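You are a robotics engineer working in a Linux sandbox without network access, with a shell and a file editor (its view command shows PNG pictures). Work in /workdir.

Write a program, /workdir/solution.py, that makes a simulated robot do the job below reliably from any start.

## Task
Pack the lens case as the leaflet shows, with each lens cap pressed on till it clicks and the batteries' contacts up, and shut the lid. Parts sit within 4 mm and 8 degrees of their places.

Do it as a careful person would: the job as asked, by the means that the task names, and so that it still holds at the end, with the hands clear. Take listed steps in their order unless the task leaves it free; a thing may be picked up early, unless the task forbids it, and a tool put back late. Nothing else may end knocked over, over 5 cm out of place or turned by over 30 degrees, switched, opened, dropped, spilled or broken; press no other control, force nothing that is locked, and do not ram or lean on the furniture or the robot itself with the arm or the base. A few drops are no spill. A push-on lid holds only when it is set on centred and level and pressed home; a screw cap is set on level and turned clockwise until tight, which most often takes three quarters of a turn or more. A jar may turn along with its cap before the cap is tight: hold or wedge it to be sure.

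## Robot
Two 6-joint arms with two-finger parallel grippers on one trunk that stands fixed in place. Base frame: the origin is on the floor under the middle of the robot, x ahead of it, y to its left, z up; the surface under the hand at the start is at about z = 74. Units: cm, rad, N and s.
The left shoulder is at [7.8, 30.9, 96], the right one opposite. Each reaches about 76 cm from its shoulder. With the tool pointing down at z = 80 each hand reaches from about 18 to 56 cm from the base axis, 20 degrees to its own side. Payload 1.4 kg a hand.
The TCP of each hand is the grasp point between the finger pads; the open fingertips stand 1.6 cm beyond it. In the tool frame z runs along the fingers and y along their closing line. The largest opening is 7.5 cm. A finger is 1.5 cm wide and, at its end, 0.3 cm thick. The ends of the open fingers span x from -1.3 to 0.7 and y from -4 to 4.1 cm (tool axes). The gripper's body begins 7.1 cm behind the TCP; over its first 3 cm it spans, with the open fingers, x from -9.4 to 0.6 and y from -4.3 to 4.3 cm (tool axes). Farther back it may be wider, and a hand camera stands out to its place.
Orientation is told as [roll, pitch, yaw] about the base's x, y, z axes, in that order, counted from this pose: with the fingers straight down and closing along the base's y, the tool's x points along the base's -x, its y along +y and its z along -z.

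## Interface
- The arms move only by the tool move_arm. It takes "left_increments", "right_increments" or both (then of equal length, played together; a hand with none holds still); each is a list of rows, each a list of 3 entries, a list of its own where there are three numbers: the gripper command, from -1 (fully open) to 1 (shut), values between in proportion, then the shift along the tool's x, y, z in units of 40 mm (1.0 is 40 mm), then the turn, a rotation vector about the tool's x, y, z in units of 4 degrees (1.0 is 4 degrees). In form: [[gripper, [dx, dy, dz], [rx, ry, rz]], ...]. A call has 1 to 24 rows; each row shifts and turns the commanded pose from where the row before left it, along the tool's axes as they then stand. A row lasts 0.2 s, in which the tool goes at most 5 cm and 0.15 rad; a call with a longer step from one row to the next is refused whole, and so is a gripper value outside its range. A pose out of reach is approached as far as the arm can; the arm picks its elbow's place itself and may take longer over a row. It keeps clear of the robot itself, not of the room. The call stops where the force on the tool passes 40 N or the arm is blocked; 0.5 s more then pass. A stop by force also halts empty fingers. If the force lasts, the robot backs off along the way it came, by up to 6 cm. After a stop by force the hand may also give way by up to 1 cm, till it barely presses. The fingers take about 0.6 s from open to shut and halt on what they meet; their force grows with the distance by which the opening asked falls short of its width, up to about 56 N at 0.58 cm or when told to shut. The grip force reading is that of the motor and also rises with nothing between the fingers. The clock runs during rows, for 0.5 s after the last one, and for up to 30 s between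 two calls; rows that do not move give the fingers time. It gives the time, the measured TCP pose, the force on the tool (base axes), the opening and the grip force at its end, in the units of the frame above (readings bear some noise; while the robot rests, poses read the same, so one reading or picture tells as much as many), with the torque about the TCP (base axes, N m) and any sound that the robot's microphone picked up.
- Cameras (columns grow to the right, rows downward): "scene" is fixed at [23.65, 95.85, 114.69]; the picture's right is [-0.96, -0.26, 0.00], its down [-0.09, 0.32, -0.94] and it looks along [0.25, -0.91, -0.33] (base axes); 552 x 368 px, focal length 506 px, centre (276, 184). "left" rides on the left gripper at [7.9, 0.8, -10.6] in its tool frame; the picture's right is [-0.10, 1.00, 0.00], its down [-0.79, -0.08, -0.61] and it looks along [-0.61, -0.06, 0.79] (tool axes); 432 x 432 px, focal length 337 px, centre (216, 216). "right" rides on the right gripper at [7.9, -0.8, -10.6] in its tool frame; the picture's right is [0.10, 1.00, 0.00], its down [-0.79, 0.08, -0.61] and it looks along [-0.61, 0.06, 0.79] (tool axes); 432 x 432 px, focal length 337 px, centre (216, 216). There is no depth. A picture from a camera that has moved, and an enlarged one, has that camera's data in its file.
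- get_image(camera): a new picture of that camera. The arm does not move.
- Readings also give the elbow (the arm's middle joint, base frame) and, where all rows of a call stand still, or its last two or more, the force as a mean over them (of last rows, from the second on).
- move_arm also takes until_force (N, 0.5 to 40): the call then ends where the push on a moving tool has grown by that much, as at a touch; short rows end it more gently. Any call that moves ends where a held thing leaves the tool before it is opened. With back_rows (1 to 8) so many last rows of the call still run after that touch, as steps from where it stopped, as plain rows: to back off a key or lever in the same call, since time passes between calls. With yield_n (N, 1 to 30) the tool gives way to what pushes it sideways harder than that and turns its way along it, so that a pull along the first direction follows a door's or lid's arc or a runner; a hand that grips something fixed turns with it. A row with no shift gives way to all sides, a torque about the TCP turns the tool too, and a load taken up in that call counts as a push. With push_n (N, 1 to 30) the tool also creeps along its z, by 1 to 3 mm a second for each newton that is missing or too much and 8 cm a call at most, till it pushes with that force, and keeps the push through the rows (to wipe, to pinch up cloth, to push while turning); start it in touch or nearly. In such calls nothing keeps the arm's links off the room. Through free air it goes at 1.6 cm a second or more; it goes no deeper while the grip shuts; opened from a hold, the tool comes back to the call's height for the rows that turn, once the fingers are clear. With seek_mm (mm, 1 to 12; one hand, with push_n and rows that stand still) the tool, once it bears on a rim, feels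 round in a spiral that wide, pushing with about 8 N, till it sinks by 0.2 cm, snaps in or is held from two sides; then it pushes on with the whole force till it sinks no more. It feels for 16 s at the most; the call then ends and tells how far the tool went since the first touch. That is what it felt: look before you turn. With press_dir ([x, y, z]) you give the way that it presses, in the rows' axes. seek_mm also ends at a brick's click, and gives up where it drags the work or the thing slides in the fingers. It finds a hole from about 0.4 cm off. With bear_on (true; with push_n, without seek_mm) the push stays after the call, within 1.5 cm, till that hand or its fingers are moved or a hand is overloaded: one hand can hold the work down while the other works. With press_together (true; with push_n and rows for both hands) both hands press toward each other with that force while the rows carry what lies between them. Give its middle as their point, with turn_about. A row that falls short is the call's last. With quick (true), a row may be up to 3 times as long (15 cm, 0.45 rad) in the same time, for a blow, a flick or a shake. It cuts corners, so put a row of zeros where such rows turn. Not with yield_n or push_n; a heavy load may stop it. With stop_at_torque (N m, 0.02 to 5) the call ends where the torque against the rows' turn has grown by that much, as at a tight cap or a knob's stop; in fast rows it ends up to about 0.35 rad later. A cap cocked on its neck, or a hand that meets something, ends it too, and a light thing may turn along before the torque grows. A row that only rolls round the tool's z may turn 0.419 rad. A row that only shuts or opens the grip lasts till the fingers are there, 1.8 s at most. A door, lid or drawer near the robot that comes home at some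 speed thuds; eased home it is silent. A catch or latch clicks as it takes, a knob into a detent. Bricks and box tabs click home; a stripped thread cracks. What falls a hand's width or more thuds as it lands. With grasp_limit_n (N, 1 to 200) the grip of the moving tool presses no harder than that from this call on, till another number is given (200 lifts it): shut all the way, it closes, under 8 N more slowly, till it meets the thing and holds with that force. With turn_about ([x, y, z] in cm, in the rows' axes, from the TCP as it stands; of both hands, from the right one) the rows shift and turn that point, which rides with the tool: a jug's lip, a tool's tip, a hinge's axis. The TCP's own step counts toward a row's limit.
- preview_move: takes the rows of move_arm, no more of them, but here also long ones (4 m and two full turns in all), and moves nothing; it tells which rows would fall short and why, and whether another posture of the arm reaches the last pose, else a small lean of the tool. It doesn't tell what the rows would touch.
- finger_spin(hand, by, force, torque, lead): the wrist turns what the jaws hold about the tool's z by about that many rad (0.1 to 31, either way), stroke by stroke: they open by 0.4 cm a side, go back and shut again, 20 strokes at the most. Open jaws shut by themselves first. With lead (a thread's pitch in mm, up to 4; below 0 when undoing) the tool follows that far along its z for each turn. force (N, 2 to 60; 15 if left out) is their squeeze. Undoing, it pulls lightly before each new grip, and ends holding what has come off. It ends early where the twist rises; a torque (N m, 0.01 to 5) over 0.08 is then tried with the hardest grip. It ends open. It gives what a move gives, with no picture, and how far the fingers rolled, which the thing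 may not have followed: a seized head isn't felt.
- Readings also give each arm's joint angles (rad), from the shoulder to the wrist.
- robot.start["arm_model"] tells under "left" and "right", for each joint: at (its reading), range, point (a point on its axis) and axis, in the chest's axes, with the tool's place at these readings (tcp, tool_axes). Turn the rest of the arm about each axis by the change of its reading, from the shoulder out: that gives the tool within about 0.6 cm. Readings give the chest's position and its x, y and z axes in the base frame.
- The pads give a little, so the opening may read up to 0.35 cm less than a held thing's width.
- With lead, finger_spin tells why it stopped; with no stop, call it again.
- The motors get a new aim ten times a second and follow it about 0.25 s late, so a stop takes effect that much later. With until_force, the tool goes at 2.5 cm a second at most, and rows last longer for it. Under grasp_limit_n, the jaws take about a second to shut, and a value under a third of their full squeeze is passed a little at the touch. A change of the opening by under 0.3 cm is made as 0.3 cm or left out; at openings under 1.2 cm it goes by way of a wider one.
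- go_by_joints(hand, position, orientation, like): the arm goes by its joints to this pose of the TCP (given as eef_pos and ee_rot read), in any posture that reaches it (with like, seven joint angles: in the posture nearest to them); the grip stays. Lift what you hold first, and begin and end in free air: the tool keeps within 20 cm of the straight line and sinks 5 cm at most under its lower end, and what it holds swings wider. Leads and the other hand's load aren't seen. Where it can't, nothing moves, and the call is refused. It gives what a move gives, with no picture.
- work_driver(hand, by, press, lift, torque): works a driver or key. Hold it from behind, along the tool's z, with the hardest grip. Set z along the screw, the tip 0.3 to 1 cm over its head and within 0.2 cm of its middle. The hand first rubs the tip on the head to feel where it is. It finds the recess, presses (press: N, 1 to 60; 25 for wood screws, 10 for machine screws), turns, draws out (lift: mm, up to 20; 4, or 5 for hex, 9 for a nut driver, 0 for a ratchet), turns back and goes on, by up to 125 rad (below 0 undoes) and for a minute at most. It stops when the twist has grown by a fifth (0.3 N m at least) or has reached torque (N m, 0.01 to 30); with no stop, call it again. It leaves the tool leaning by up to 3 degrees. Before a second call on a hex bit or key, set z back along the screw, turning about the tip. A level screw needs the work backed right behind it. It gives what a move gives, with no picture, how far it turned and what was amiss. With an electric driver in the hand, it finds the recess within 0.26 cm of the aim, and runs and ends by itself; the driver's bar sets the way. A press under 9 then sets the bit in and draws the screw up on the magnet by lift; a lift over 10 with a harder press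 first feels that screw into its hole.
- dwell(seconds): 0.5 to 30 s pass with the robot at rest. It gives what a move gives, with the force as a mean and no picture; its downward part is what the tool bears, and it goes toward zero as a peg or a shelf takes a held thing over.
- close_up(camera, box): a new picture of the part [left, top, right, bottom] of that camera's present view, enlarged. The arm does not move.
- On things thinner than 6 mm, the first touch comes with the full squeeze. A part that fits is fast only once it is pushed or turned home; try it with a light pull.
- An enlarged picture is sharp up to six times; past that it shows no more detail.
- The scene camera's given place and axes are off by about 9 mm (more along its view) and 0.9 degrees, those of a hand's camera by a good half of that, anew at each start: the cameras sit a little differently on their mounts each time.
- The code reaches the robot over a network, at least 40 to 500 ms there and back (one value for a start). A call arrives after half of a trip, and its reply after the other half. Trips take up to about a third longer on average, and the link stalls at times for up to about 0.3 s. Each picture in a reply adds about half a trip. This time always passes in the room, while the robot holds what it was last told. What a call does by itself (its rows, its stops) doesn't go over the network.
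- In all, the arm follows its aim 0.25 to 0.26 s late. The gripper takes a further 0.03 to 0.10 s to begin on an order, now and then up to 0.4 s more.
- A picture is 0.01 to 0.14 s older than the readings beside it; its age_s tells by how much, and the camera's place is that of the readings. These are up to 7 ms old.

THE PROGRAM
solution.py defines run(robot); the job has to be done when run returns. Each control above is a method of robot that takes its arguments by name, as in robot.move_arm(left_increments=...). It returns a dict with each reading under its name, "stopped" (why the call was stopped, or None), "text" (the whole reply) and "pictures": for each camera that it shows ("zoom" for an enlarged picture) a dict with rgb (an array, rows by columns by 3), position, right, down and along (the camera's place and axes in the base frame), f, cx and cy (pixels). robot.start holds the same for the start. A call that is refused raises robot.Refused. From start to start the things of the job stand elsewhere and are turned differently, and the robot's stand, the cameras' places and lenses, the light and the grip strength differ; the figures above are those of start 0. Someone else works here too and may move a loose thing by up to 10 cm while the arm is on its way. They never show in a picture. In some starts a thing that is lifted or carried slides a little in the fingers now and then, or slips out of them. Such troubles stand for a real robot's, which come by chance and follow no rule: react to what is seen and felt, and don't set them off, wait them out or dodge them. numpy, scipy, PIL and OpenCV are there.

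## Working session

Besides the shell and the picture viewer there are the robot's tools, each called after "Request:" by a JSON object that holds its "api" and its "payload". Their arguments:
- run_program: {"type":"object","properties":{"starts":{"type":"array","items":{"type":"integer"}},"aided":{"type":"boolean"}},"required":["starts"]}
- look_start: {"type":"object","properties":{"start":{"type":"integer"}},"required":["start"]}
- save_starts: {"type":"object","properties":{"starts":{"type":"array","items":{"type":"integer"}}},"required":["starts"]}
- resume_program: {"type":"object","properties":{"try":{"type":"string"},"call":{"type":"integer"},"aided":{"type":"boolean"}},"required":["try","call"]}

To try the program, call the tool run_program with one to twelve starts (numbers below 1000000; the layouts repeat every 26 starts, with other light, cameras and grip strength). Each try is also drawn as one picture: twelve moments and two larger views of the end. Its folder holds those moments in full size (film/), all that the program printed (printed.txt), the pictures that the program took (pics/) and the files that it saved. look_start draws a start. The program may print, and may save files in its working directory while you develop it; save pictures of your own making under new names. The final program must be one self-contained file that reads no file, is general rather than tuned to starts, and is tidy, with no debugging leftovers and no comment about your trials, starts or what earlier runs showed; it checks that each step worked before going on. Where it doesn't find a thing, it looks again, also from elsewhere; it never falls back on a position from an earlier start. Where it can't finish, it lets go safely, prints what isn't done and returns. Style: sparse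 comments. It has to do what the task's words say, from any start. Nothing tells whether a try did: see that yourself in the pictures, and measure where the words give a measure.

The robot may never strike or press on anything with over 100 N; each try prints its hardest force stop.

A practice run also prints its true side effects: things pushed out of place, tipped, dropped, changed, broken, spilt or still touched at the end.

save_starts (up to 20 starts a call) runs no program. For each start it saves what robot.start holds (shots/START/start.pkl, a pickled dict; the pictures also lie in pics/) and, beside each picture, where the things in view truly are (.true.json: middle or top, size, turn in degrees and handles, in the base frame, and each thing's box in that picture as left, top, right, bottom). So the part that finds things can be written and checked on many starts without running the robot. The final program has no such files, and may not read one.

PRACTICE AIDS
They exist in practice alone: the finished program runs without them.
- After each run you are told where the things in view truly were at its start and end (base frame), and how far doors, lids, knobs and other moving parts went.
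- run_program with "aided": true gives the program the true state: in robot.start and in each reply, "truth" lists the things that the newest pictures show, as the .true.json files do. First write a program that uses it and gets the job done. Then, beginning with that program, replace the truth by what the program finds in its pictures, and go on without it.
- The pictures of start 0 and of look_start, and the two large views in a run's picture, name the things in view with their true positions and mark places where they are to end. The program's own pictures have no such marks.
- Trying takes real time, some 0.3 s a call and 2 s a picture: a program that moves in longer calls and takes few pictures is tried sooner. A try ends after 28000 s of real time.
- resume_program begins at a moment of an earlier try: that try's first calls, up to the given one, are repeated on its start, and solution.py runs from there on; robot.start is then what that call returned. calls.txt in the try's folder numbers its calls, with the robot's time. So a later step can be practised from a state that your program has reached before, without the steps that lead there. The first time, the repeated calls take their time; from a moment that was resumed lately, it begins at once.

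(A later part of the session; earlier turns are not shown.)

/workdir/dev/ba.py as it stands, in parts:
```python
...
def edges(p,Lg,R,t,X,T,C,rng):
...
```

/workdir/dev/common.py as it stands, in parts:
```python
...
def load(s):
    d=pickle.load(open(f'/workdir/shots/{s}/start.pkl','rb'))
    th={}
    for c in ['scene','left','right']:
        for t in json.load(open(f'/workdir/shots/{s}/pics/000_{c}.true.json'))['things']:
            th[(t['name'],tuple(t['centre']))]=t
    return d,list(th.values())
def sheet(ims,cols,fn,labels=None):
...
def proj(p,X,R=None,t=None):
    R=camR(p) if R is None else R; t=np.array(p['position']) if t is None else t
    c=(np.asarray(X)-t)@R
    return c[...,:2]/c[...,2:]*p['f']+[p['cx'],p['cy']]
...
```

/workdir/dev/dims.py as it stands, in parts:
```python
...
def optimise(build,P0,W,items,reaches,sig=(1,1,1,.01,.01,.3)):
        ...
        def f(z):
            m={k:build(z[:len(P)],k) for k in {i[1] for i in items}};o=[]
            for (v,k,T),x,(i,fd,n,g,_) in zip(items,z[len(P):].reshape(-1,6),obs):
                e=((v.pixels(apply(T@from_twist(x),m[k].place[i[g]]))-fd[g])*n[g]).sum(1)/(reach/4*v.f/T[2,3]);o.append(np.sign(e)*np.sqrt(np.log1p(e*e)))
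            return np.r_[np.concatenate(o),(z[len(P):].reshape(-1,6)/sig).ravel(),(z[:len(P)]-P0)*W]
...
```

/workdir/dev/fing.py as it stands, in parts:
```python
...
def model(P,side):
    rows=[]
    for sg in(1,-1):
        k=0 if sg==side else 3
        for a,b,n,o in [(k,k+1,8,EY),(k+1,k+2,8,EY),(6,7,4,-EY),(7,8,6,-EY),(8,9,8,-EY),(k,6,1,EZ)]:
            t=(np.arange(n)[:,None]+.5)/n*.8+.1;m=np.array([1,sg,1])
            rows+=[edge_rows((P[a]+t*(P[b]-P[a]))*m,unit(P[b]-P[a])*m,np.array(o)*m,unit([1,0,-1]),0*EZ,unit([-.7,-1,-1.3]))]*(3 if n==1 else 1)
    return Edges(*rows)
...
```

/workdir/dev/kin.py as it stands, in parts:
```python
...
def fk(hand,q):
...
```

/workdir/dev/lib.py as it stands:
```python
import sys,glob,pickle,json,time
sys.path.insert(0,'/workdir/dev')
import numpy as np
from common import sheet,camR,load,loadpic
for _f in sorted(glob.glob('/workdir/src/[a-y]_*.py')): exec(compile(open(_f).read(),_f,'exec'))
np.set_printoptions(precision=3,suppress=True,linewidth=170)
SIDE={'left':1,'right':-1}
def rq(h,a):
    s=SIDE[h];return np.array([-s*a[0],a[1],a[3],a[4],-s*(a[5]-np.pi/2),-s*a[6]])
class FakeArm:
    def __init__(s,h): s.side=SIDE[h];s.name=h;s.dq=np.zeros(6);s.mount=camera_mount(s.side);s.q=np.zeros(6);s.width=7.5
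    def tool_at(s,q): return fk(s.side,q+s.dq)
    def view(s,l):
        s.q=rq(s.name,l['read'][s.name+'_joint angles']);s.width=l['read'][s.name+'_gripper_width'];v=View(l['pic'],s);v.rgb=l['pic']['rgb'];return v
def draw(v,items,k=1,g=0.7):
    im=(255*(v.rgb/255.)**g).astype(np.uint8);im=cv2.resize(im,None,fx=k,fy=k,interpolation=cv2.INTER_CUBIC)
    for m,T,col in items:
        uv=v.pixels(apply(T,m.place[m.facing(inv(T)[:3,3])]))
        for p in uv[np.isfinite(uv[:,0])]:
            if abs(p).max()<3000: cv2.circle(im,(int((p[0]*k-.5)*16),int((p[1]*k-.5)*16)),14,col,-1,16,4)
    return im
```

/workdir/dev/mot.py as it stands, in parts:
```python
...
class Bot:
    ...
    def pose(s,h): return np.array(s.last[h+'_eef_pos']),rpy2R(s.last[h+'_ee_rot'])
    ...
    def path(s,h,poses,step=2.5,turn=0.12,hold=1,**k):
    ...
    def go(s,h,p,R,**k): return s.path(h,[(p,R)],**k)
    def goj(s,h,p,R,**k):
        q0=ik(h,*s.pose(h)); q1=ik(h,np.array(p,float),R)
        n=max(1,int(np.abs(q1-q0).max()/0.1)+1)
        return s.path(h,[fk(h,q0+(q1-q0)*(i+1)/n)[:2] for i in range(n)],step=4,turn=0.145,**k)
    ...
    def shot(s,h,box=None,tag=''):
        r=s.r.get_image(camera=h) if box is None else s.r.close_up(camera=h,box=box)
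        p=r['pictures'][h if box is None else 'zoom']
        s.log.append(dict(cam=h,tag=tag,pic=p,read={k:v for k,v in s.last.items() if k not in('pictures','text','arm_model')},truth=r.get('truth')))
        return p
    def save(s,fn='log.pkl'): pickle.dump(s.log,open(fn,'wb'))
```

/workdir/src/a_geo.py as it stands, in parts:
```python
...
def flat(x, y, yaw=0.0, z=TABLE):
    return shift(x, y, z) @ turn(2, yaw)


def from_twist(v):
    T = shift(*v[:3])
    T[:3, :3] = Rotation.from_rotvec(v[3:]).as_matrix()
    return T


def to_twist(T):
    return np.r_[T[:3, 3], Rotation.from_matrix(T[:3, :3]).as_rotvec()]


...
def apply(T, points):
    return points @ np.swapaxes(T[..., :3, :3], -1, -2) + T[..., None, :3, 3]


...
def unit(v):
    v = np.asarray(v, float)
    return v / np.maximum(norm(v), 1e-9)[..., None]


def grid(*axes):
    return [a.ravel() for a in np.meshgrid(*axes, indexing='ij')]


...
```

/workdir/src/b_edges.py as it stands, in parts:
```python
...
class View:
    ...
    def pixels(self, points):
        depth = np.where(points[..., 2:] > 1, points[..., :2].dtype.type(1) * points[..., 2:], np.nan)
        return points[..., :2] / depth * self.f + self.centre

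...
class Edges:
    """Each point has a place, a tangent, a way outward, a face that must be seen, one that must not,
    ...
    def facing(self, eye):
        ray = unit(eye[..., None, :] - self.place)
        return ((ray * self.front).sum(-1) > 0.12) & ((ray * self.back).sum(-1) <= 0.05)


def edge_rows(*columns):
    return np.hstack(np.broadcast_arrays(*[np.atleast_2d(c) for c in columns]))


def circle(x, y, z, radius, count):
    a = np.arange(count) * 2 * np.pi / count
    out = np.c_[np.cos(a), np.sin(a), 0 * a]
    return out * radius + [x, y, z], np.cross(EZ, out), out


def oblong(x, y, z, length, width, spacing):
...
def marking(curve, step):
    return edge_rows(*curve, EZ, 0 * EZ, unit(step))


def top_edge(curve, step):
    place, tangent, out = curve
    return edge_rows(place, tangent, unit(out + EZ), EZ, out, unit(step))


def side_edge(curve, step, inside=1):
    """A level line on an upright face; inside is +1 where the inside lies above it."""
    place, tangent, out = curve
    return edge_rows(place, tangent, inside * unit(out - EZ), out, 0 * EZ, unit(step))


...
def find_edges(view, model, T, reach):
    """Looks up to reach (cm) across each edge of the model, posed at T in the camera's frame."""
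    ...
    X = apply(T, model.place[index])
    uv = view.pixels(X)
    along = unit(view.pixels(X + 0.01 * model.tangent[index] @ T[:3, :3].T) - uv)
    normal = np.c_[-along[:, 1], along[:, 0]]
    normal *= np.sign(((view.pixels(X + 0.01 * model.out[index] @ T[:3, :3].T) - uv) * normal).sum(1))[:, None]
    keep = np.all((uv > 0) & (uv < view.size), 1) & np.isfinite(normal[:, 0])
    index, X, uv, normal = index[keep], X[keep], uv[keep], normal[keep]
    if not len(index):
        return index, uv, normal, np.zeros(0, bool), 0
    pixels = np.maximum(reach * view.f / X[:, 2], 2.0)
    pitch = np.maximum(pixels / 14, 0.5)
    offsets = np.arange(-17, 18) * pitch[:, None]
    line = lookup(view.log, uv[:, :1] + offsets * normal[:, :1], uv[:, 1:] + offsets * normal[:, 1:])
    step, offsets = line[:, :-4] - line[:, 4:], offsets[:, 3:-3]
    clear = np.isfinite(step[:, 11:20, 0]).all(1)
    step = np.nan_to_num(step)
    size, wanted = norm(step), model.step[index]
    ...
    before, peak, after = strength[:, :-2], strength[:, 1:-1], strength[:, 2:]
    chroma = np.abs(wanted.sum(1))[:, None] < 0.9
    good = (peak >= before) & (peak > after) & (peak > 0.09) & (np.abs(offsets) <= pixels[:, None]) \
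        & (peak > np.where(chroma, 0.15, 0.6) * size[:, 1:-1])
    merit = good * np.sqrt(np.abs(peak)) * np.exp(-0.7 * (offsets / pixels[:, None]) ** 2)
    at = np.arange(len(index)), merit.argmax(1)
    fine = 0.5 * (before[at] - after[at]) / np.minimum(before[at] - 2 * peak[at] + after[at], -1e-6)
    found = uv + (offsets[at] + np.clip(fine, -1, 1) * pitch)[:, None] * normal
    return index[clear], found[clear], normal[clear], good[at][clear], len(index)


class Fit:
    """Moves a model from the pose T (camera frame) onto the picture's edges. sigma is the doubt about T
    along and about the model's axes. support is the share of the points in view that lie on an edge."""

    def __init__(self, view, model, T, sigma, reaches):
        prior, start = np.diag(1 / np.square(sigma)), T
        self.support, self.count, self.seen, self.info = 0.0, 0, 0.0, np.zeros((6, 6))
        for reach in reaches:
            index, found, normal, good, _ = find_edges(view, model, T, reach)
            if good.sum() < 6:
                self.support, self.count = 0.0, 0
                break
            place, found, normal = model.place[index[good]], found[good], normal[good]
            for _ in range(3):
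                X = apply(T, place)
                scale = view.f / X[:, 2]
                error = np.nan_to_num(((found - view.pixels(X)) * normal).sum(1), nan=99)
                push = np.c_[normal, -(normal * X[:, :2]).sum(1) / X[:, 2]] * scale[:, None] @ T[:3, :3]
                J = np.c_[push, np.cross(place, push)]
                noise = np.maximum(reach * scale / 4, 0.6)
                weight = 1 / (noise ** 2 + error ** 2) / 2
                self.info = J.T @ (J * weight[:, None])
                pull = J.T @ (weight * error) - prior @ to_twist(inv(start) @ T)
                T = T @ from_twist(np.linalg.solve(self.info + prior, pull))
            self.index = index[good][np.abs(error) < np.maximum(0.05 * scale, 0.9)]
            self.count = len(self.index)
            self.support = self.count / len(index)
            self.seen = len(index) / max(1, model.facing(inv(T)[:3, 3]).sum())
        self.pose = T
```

View /workdir/view/a.png

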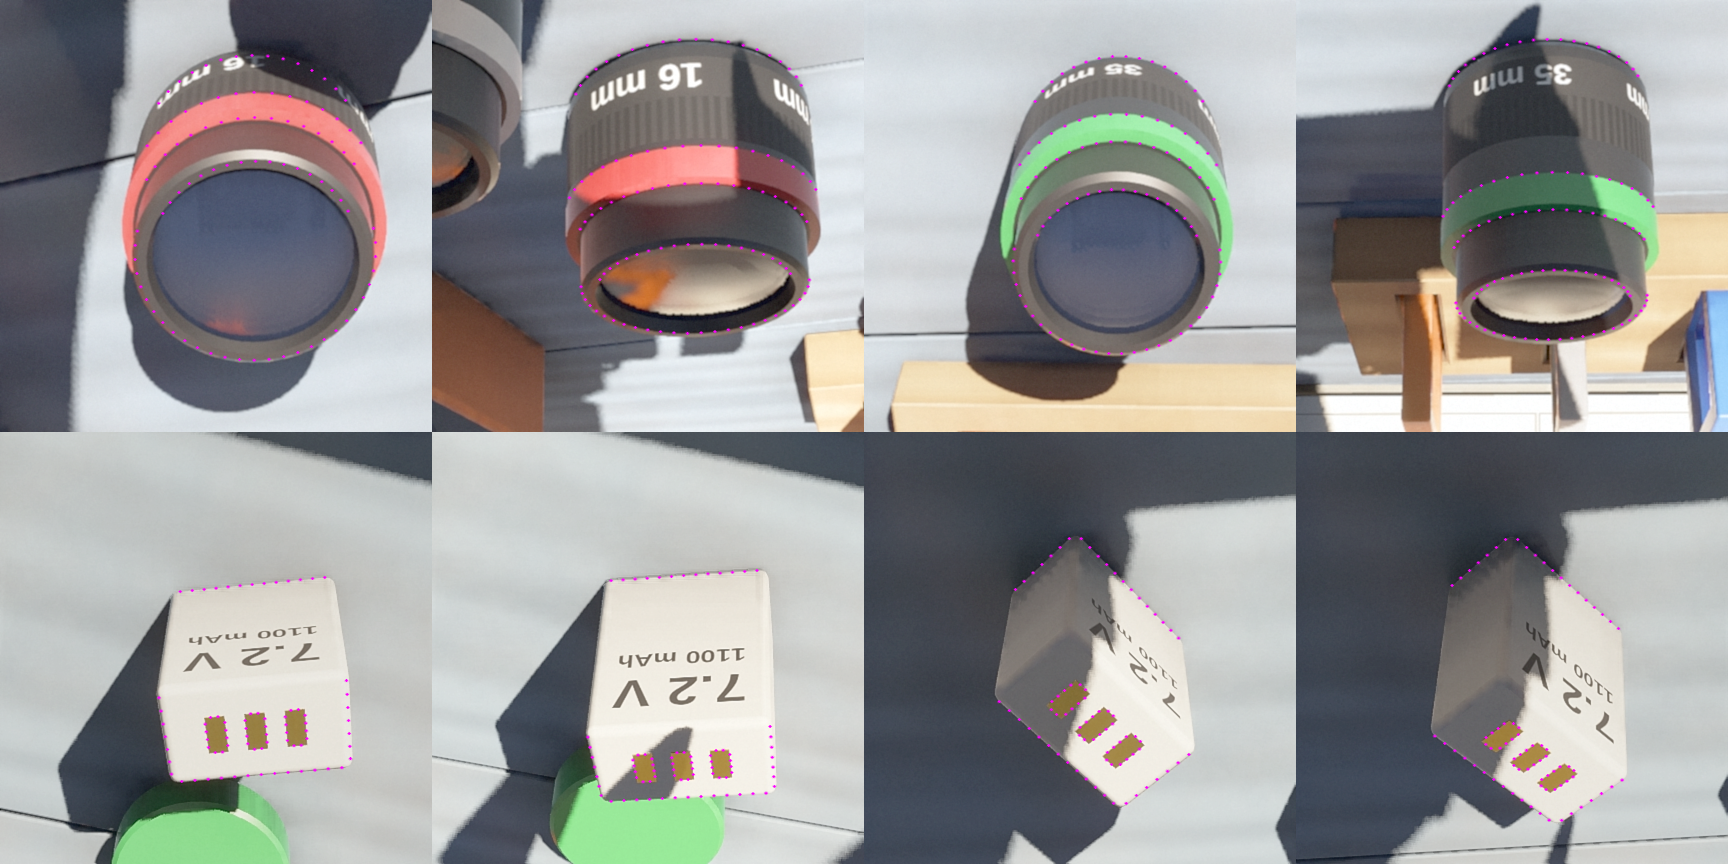

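```bash
cd /workdir; python - <<'E'
s=open('src/b_edges.py').read()
i=s.index('class Fit:')
s=s[:i]+'''class Fit:
    """Moves a model from the pose T (camera frame) onto the picture's edges. The pose is expected at
    prior, with the covariance doubt along and about the model's axes."""

    def __init__(self, view, model, T, reaches, doubt, prior=None):
        prior, firmness = T if prior is None else prior, np.linalg.inv(doubt)
        self.info = np.zeros((6, 6))
        for reach in reaches:
            self.support, self.count, self.seen, self.index = 0.0, 0, 0.0, []
            index, found, normal, good = find_edges(view, model, T, reach)
            if good.sum() < 6:
                break
            place, found, normal = model.place[index[good]], found[good], normal[good]
            for _ in range(3):
                X = apply(T, place)
                scale = view.f / X[:, 2]
                error = np.nan_to_num(((found - view.pixels(X)) * normal).sum(1), nan=99)
                push = np.c_[normal, -(normal * X[:, :2]).sum(1) / X[:, 2]] * scale[:, None] @ T[:3, :3]
                J = np.c_[push, np.cross(place, push)]
                weight = 0.5 / (np.maximum(reach * scale / 3, 0.6) ** 2 + error ** 2)
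                self.info = J.T @ (J * weight[:, None])
                pull = J.T @ (weight * error) - firmness @ to_twist(inv(prior) @ T)
                T = T @ from_twist(np.linalg.solve(self.info + firmness, pull))
            self.index = index[good][np.abs(error) < np.maximum(0.05 * scale, 0.9)]
            self.count = len(self.index)
            self.support = self.count / len(index)
            self.seen = len(index) / max(1, model.facing(inv(T)[:3, 3]).sum())
        self.pose, self.world = T, view.pose @ T
        self.doubt = np.linalg.inv(self.info + firmness)


def doubt(*sigma):
    return np.diag(np.square(sigma))
'''
s=s.replace("return index, uv, normal, np.zeros(0, bool), 0","return index, uv, normal, np.zeros(0, bool)").replace("good[at][clear], len(index)","good[at][clear]")
s=s.replace("points[..., :2].dtype.type(1) * points[..., 2:]","points[..., 2:]")
open('src/b_edges.py','w').write(s)
E
sed -i 's/(i,fd,n,g,_)/(i,fd,n,g)/' dev/dims.py dev/fing.py
cat > src/c_models.py <<'E'


# The things of the job. A part's frame is at the middle of its foot, the case's at the middle of its foam's top,
# with x along the hinge and y toward it.

ANY, DARK = (0, 0, 0), (-1, -1, -1)
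ON_DARK = {'red': (1, -0.3, -0.3), 'yellow': (1, 0.8, -0.4), 'green': (-0.3, 1, 0.1), 'white': (1, 1, 1),
           'orange': (1, 0.5, -0.2), 'blue': (0, 0.4, 1), 'grey': (1, 1, 1)}
ON_TABLE = {'red': (1, -0.6, -0.4), 'yellow': (0.6, 0.4, -1), 'green': (-0.65, 1, -0.35), 'white': (1, 0.6, 0.2),
            'orange': (1, 0, -1), 'blue': (-1, 0, 1), 'grey': (-1, 0, 1), 'gold': (0.5, 0.3, -1)}
LENSES = {'red': (5.5, 4.8, -10.72), 'yellow': (5.1, 5.2, -3.42), 'green': (4.7, 5.5, 3.88), 'white': (4.3, 5.8, 11.18)}
FILTERS = {'orange': (-11.5, 4.2), 'blue': (-7.5, -4.2), 'grey': (-3.5, 0.0)}
WELL_Y, SLOT_Y, POCKET_Y, POCKETS = 4.2, -3.8, -4.0, (3.5, 10.3)
FOAM = TABLE + 3.8
HINGE, LID_OPEN, LID_LENGTH, LID_DEPTH = 8.9, 108 * DEG, 17.6, 4.6
CAP_HEIGHT, NOSE = 1.4, 1.2


def case_edges():
    labels = [marking(oblong(x, 0.7, 0, 2.65, 0.76, 0.33), ON_DARK[c]) for c, (_, _, x) in LENSES.items()]
    labels += [marking(oblong(x, -7.34, 0, 2.24, 0.94, 0.33), ON_DARK[c]) for c, (x, _) in FILTERS.items()]
    return Edges(*labels, marking(oblong(0, 0, 0, 29.98, 16.37, 0.8), (-1, -0.1, 0.5)))


def lens_edges(colour, count):
    r, h = LENSES[colour][0] / 2, LENSES[colour][1]
    return Edges(side_edge(circle(0, 0, h - 1.9, r, count), ON_DARK[colour]),
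                 side_edge(circle(0, 0, h - NOSE, r - 0.25, count), ON_DARK[colour], -1),
                 top_edge(circle(0, 0, h - 0.1, r - 0.3, count), DARK),
                 side_edge(circle(0, 0, 0.15, r - 0.07, count // 2), DARK))


def cap_edges(colour, count):
    r = LENSES[colour][0] / 2
    return Edges(top_edge(circle(0, 0, CAP_HEIGHT - 0.15, r, count), ON_TABLE[colour]),
                 side_edge(circle(0, 0, 0, r, count), ON_TABLE[colour]))


def battery_edges(spacing):
    contacts = [marking(oblong(x, 0, 5.22, 0.4, 0.81, spacing), ON_TABLE['gold']) for x in (-0.81, 0, 0.81)]
    return Edges(*contacts, top_edge(oblong(0, 0, 5.1, 3.78, 2.18, 1.6 * spacing), ON_TABLE['white']),
                 side_edge(oblong(0, 0, 0.1, 3.78, 2.18, 1.6 * spacing), ON_TABLE['white']))


def rack_edges(spacing):
    outline = [edge(oblong(0, 0, z, 13, 7.2, spacing), (1, 0.2, -1)) for edge, z in ((top_edge, 2), (side_edge, 0))]
    return Edges(*outline)


def filter_edges(colour, spacing):
    return Edges(marking(oblong(0, 0, 4.95, 0.77, 5.0, spacing), ANY))


def finger_edges():
    outer = np.array([[0.64, 3.945, 1.6], [0.655, 4.42, -1.16], [0.685, 5.76, -4.41]])
    inner = np.array([[0.48, 3.742, 1.6], [-0.53, 3.75, 1.63], [-1.83, 3.77, 0.26], [-4.94, 3.96, -3.32]])
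    lines = [(a, b, 8, EY) for a, b in zip(outer, outer[1:])] + [(a, b, 6, -EY) for a, b in zip(inner, inner[1:])]
    rows = []
    for mirror in ([1, 1, 1], [1, -1, 1]):
        for a, b, count, out in lines + [(outer[0], inner[0], 3, EZ)]:
            place = a + (b - a) * np.linspace(0.15, 0.85, count)[:, None]
            rows.append(edge_rows(place * mirror, unit(b - a) * mirror, out * mirror, unit(EX - EZ), 0 * EZ,
                                  unit([-0.7, -1, -1.3])))
    return Edges(*rows)


def gripper_hulls(width):
    """Convex pieces of the gripper as its own camera sees it, in the tool frame."""
    front = [[0.65, 0.2, 1.63], [0.6, 0, 1.63], [-0.55, 0, 1.65], [-1.85, 0, 0.3], [-3.1, 0.05, -1.2], [0.67, 0.7, -1.2]]
    back = [[-3.1, 0.05, -1.2], [0.67, 0.7, -1.2], [-5, 0.2, -3.3], [-9.5, 0.4, -4.3], [0.7, 2.8, -5.8], [0.7, 0.3, -6.5]]
    hulls = [(np.array(piece) + [0, width / 2, 0]) * [1, sign, 1] for piece in (front, back) for sign in (1, -1)]
    return hulls + [np.c_[tuple(grid([0.8, -9.5], [-6.5, 6.5], [-5.9, -10]))]]


CASE_EDGES, FINGER_EDGES = case_edges(), finger_edges()
E
cat > dev/leaf.py <<'E'
from lib import *
ims=[]
for s,k in((7,19),(7,17),(4,13),(2,5),(10,21),(0,18)):
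    A=pickle.load(open(f'/workdir/runs/009_start{s}/log.pkl','rb'));l=A[k];v=FakeArm(l['cam']).view(l)
    t=[t for x in A for t in x['truth'] if t['name']=='leaflet'][0];T=flat(*t['centre'][:2],t['yaw']*DEG)
    im=v.rgb.copy();X=np.c_[tuple(grid([-21,21],[-9.65,9.65],[0,26.5]))];uv=v.pixels(apply(inv(v.pose)@T,X))
    for a in range(8):
        for b in range(a):
            if bin(a^b).count('1')==1 and np.isfinite(uv[[a,b]]).all(): cv2.line(im,tuple(uv[a].astype(int)),tuple(uv[b].astype(int)),(255,0,255))
    ims.append(im)
for s in(0,3,5):
    d,th=load(s);p=d['pictures']['scene'];t=[t for t in th if t['name']=='leaflet'][0];T=flat(*t['centre'][:2],t['yaw']*DEG);im=p['rgb'].copy()
    from common import proj
    uv=proj(p,apply(T,X))
    for a in range(8):
        for b in range(a):
            if bin(a^b).count('1')==1: cv2.line(im,tuple(uv[a].astype(int)),tuple(uv[b].astype(int)),(255,0,255))
    ims.append(im)
sheet(ims,3,'/workdir/view/a.png')
E
python dev/leaf.py
```

```text
Traceback (most recent call last):
  File "/workdir/dev/leaf.py", line 5, in <module>
    t=[t for x in A for t in x['truth'] if t['name']=='leaflet'][0];T=flat(*t['centre'][:2],t['yaw']*DEG)
      ~~~~~~~~~~~~~~~~~~~~~~~~~~~~~~~~~~~~~~~~~~~~~~~~~~~~~~~~~~^^^
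IndexError: list index out of range
```

View /workdir/view/a.png

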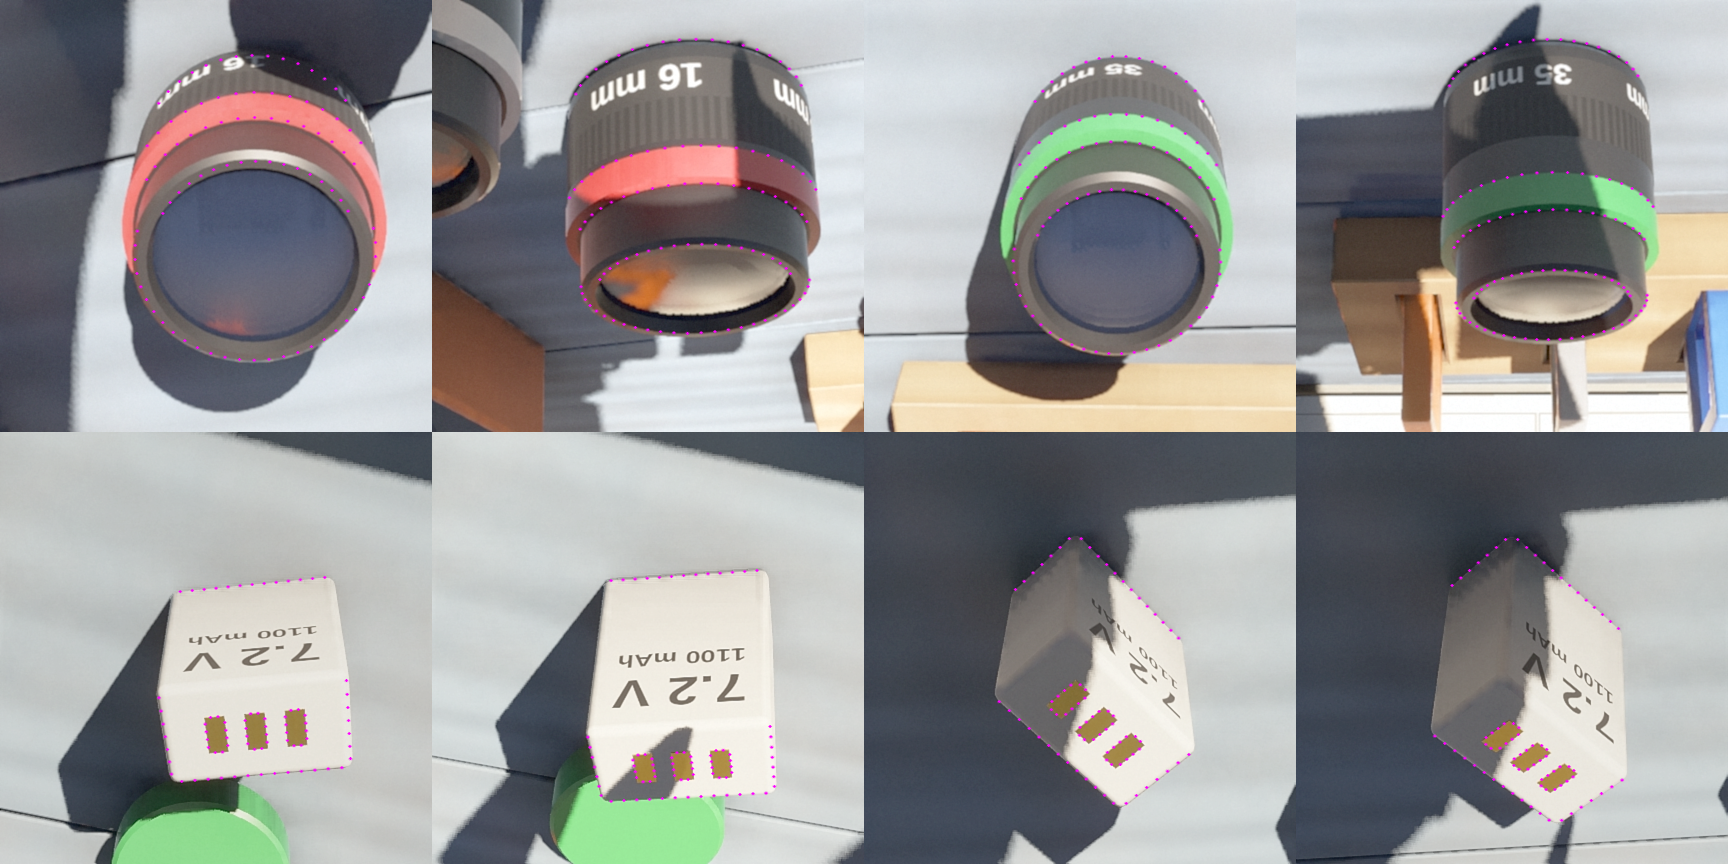

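```bash
cd /workdir; cat > solution.py <<'E'
import sys; sys.path.insert(0,'/workdir/dev')
from mot import *
def run(robot):
    b=Bot(robot)
    def goq(h,q,**k): p,R,_=fk(h,np.array(q,float)); b.goj(h,p,R,**k)
    for h,sg in(('right',-1),('left',1)):
        p,R=b.pose(h); b.go(h,[p[0],p[1],101],R); goq(h,[0.5*sg,-0.2,1.8,1.48,0,0])
    for h,sg in(('right',-1),('left',1)):
        for a in(0.4,0,-0.4,-0.8): goq(h,[sg*a,-0.2,1.8,1.48,0,0],hold=2); b.shot(h)
        for a in(-0.8,-0.4,0,0.4): goq(h,[sg*a,0.25,1.25,1.48,0,0],hold=2); b.shot(h)
        for a in(0.2,-0.15,-0.5,-0.85): goq(h,[sg*a,0.58,0.92,1.45,-0.25*sg,1.57*sg],hold=2); b.shot(h)
        goq(h,[0.5*sg,-0.2,1.8,1.48,0,0])
    b.shot('scene'); b.save()
E
python - <<'E'
import sys; sys.path.insert(0,'/workdir/dev')
from lib import *
A=pickle.load(open('/workdir/runs/009_start3/log.pkl','rb'))
for l in A[:12]: print(rq('right',l['read']['right_joint angles']).round(2),l['read']['right_eef_pos'])
E
```

```text
[-0.4  -0.2   1.8   1.48 -0.   -0.  ] [22.99, -37.27, 102.86]
[ 0.   -0.2   1.8   1.48 -0.    0.  ] [24.42, -29.83, 102.86]
[ 0.4  -0.2   1.8   1.48  0.    0.  ] [23.0, -22.8, 102.85]
[ 0.79 -0.2   1.8   1.48 -0.   -0.01] [18.97, -16.86, 102.92]
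[0.8  0.25 1.25 1.48 0.   0.  ] [28.32, -6.96, 104.82]
[0.4  0.25 1.25 1.48 0.   0.  ] [35.6, -17.42, 104.78]
[0.   0.25 1.25 1.48 0.   0.  ] [38.02, -29.97, 104.8]
[-0.4   0.25  1.25  1.48 -0.   -0.  ] [35.51, -42.5, 104.98]
[-0.2   0.58  0.92  1.45  0.25 -1.56] [48.07, -47.18, 103.84]
[ 0.14  0.58  0.93  1.44  0.25 -1.58] [51.56, -31.76, 103.62]
[ 0.5   0.58  0.93  1.45  0.25 -1.57] [49.2, -15.78, 103.74]
[ 0.85  0.58  0.92  1.45  0.25 -1.57] [41.81, -1.78, 103.66]
```

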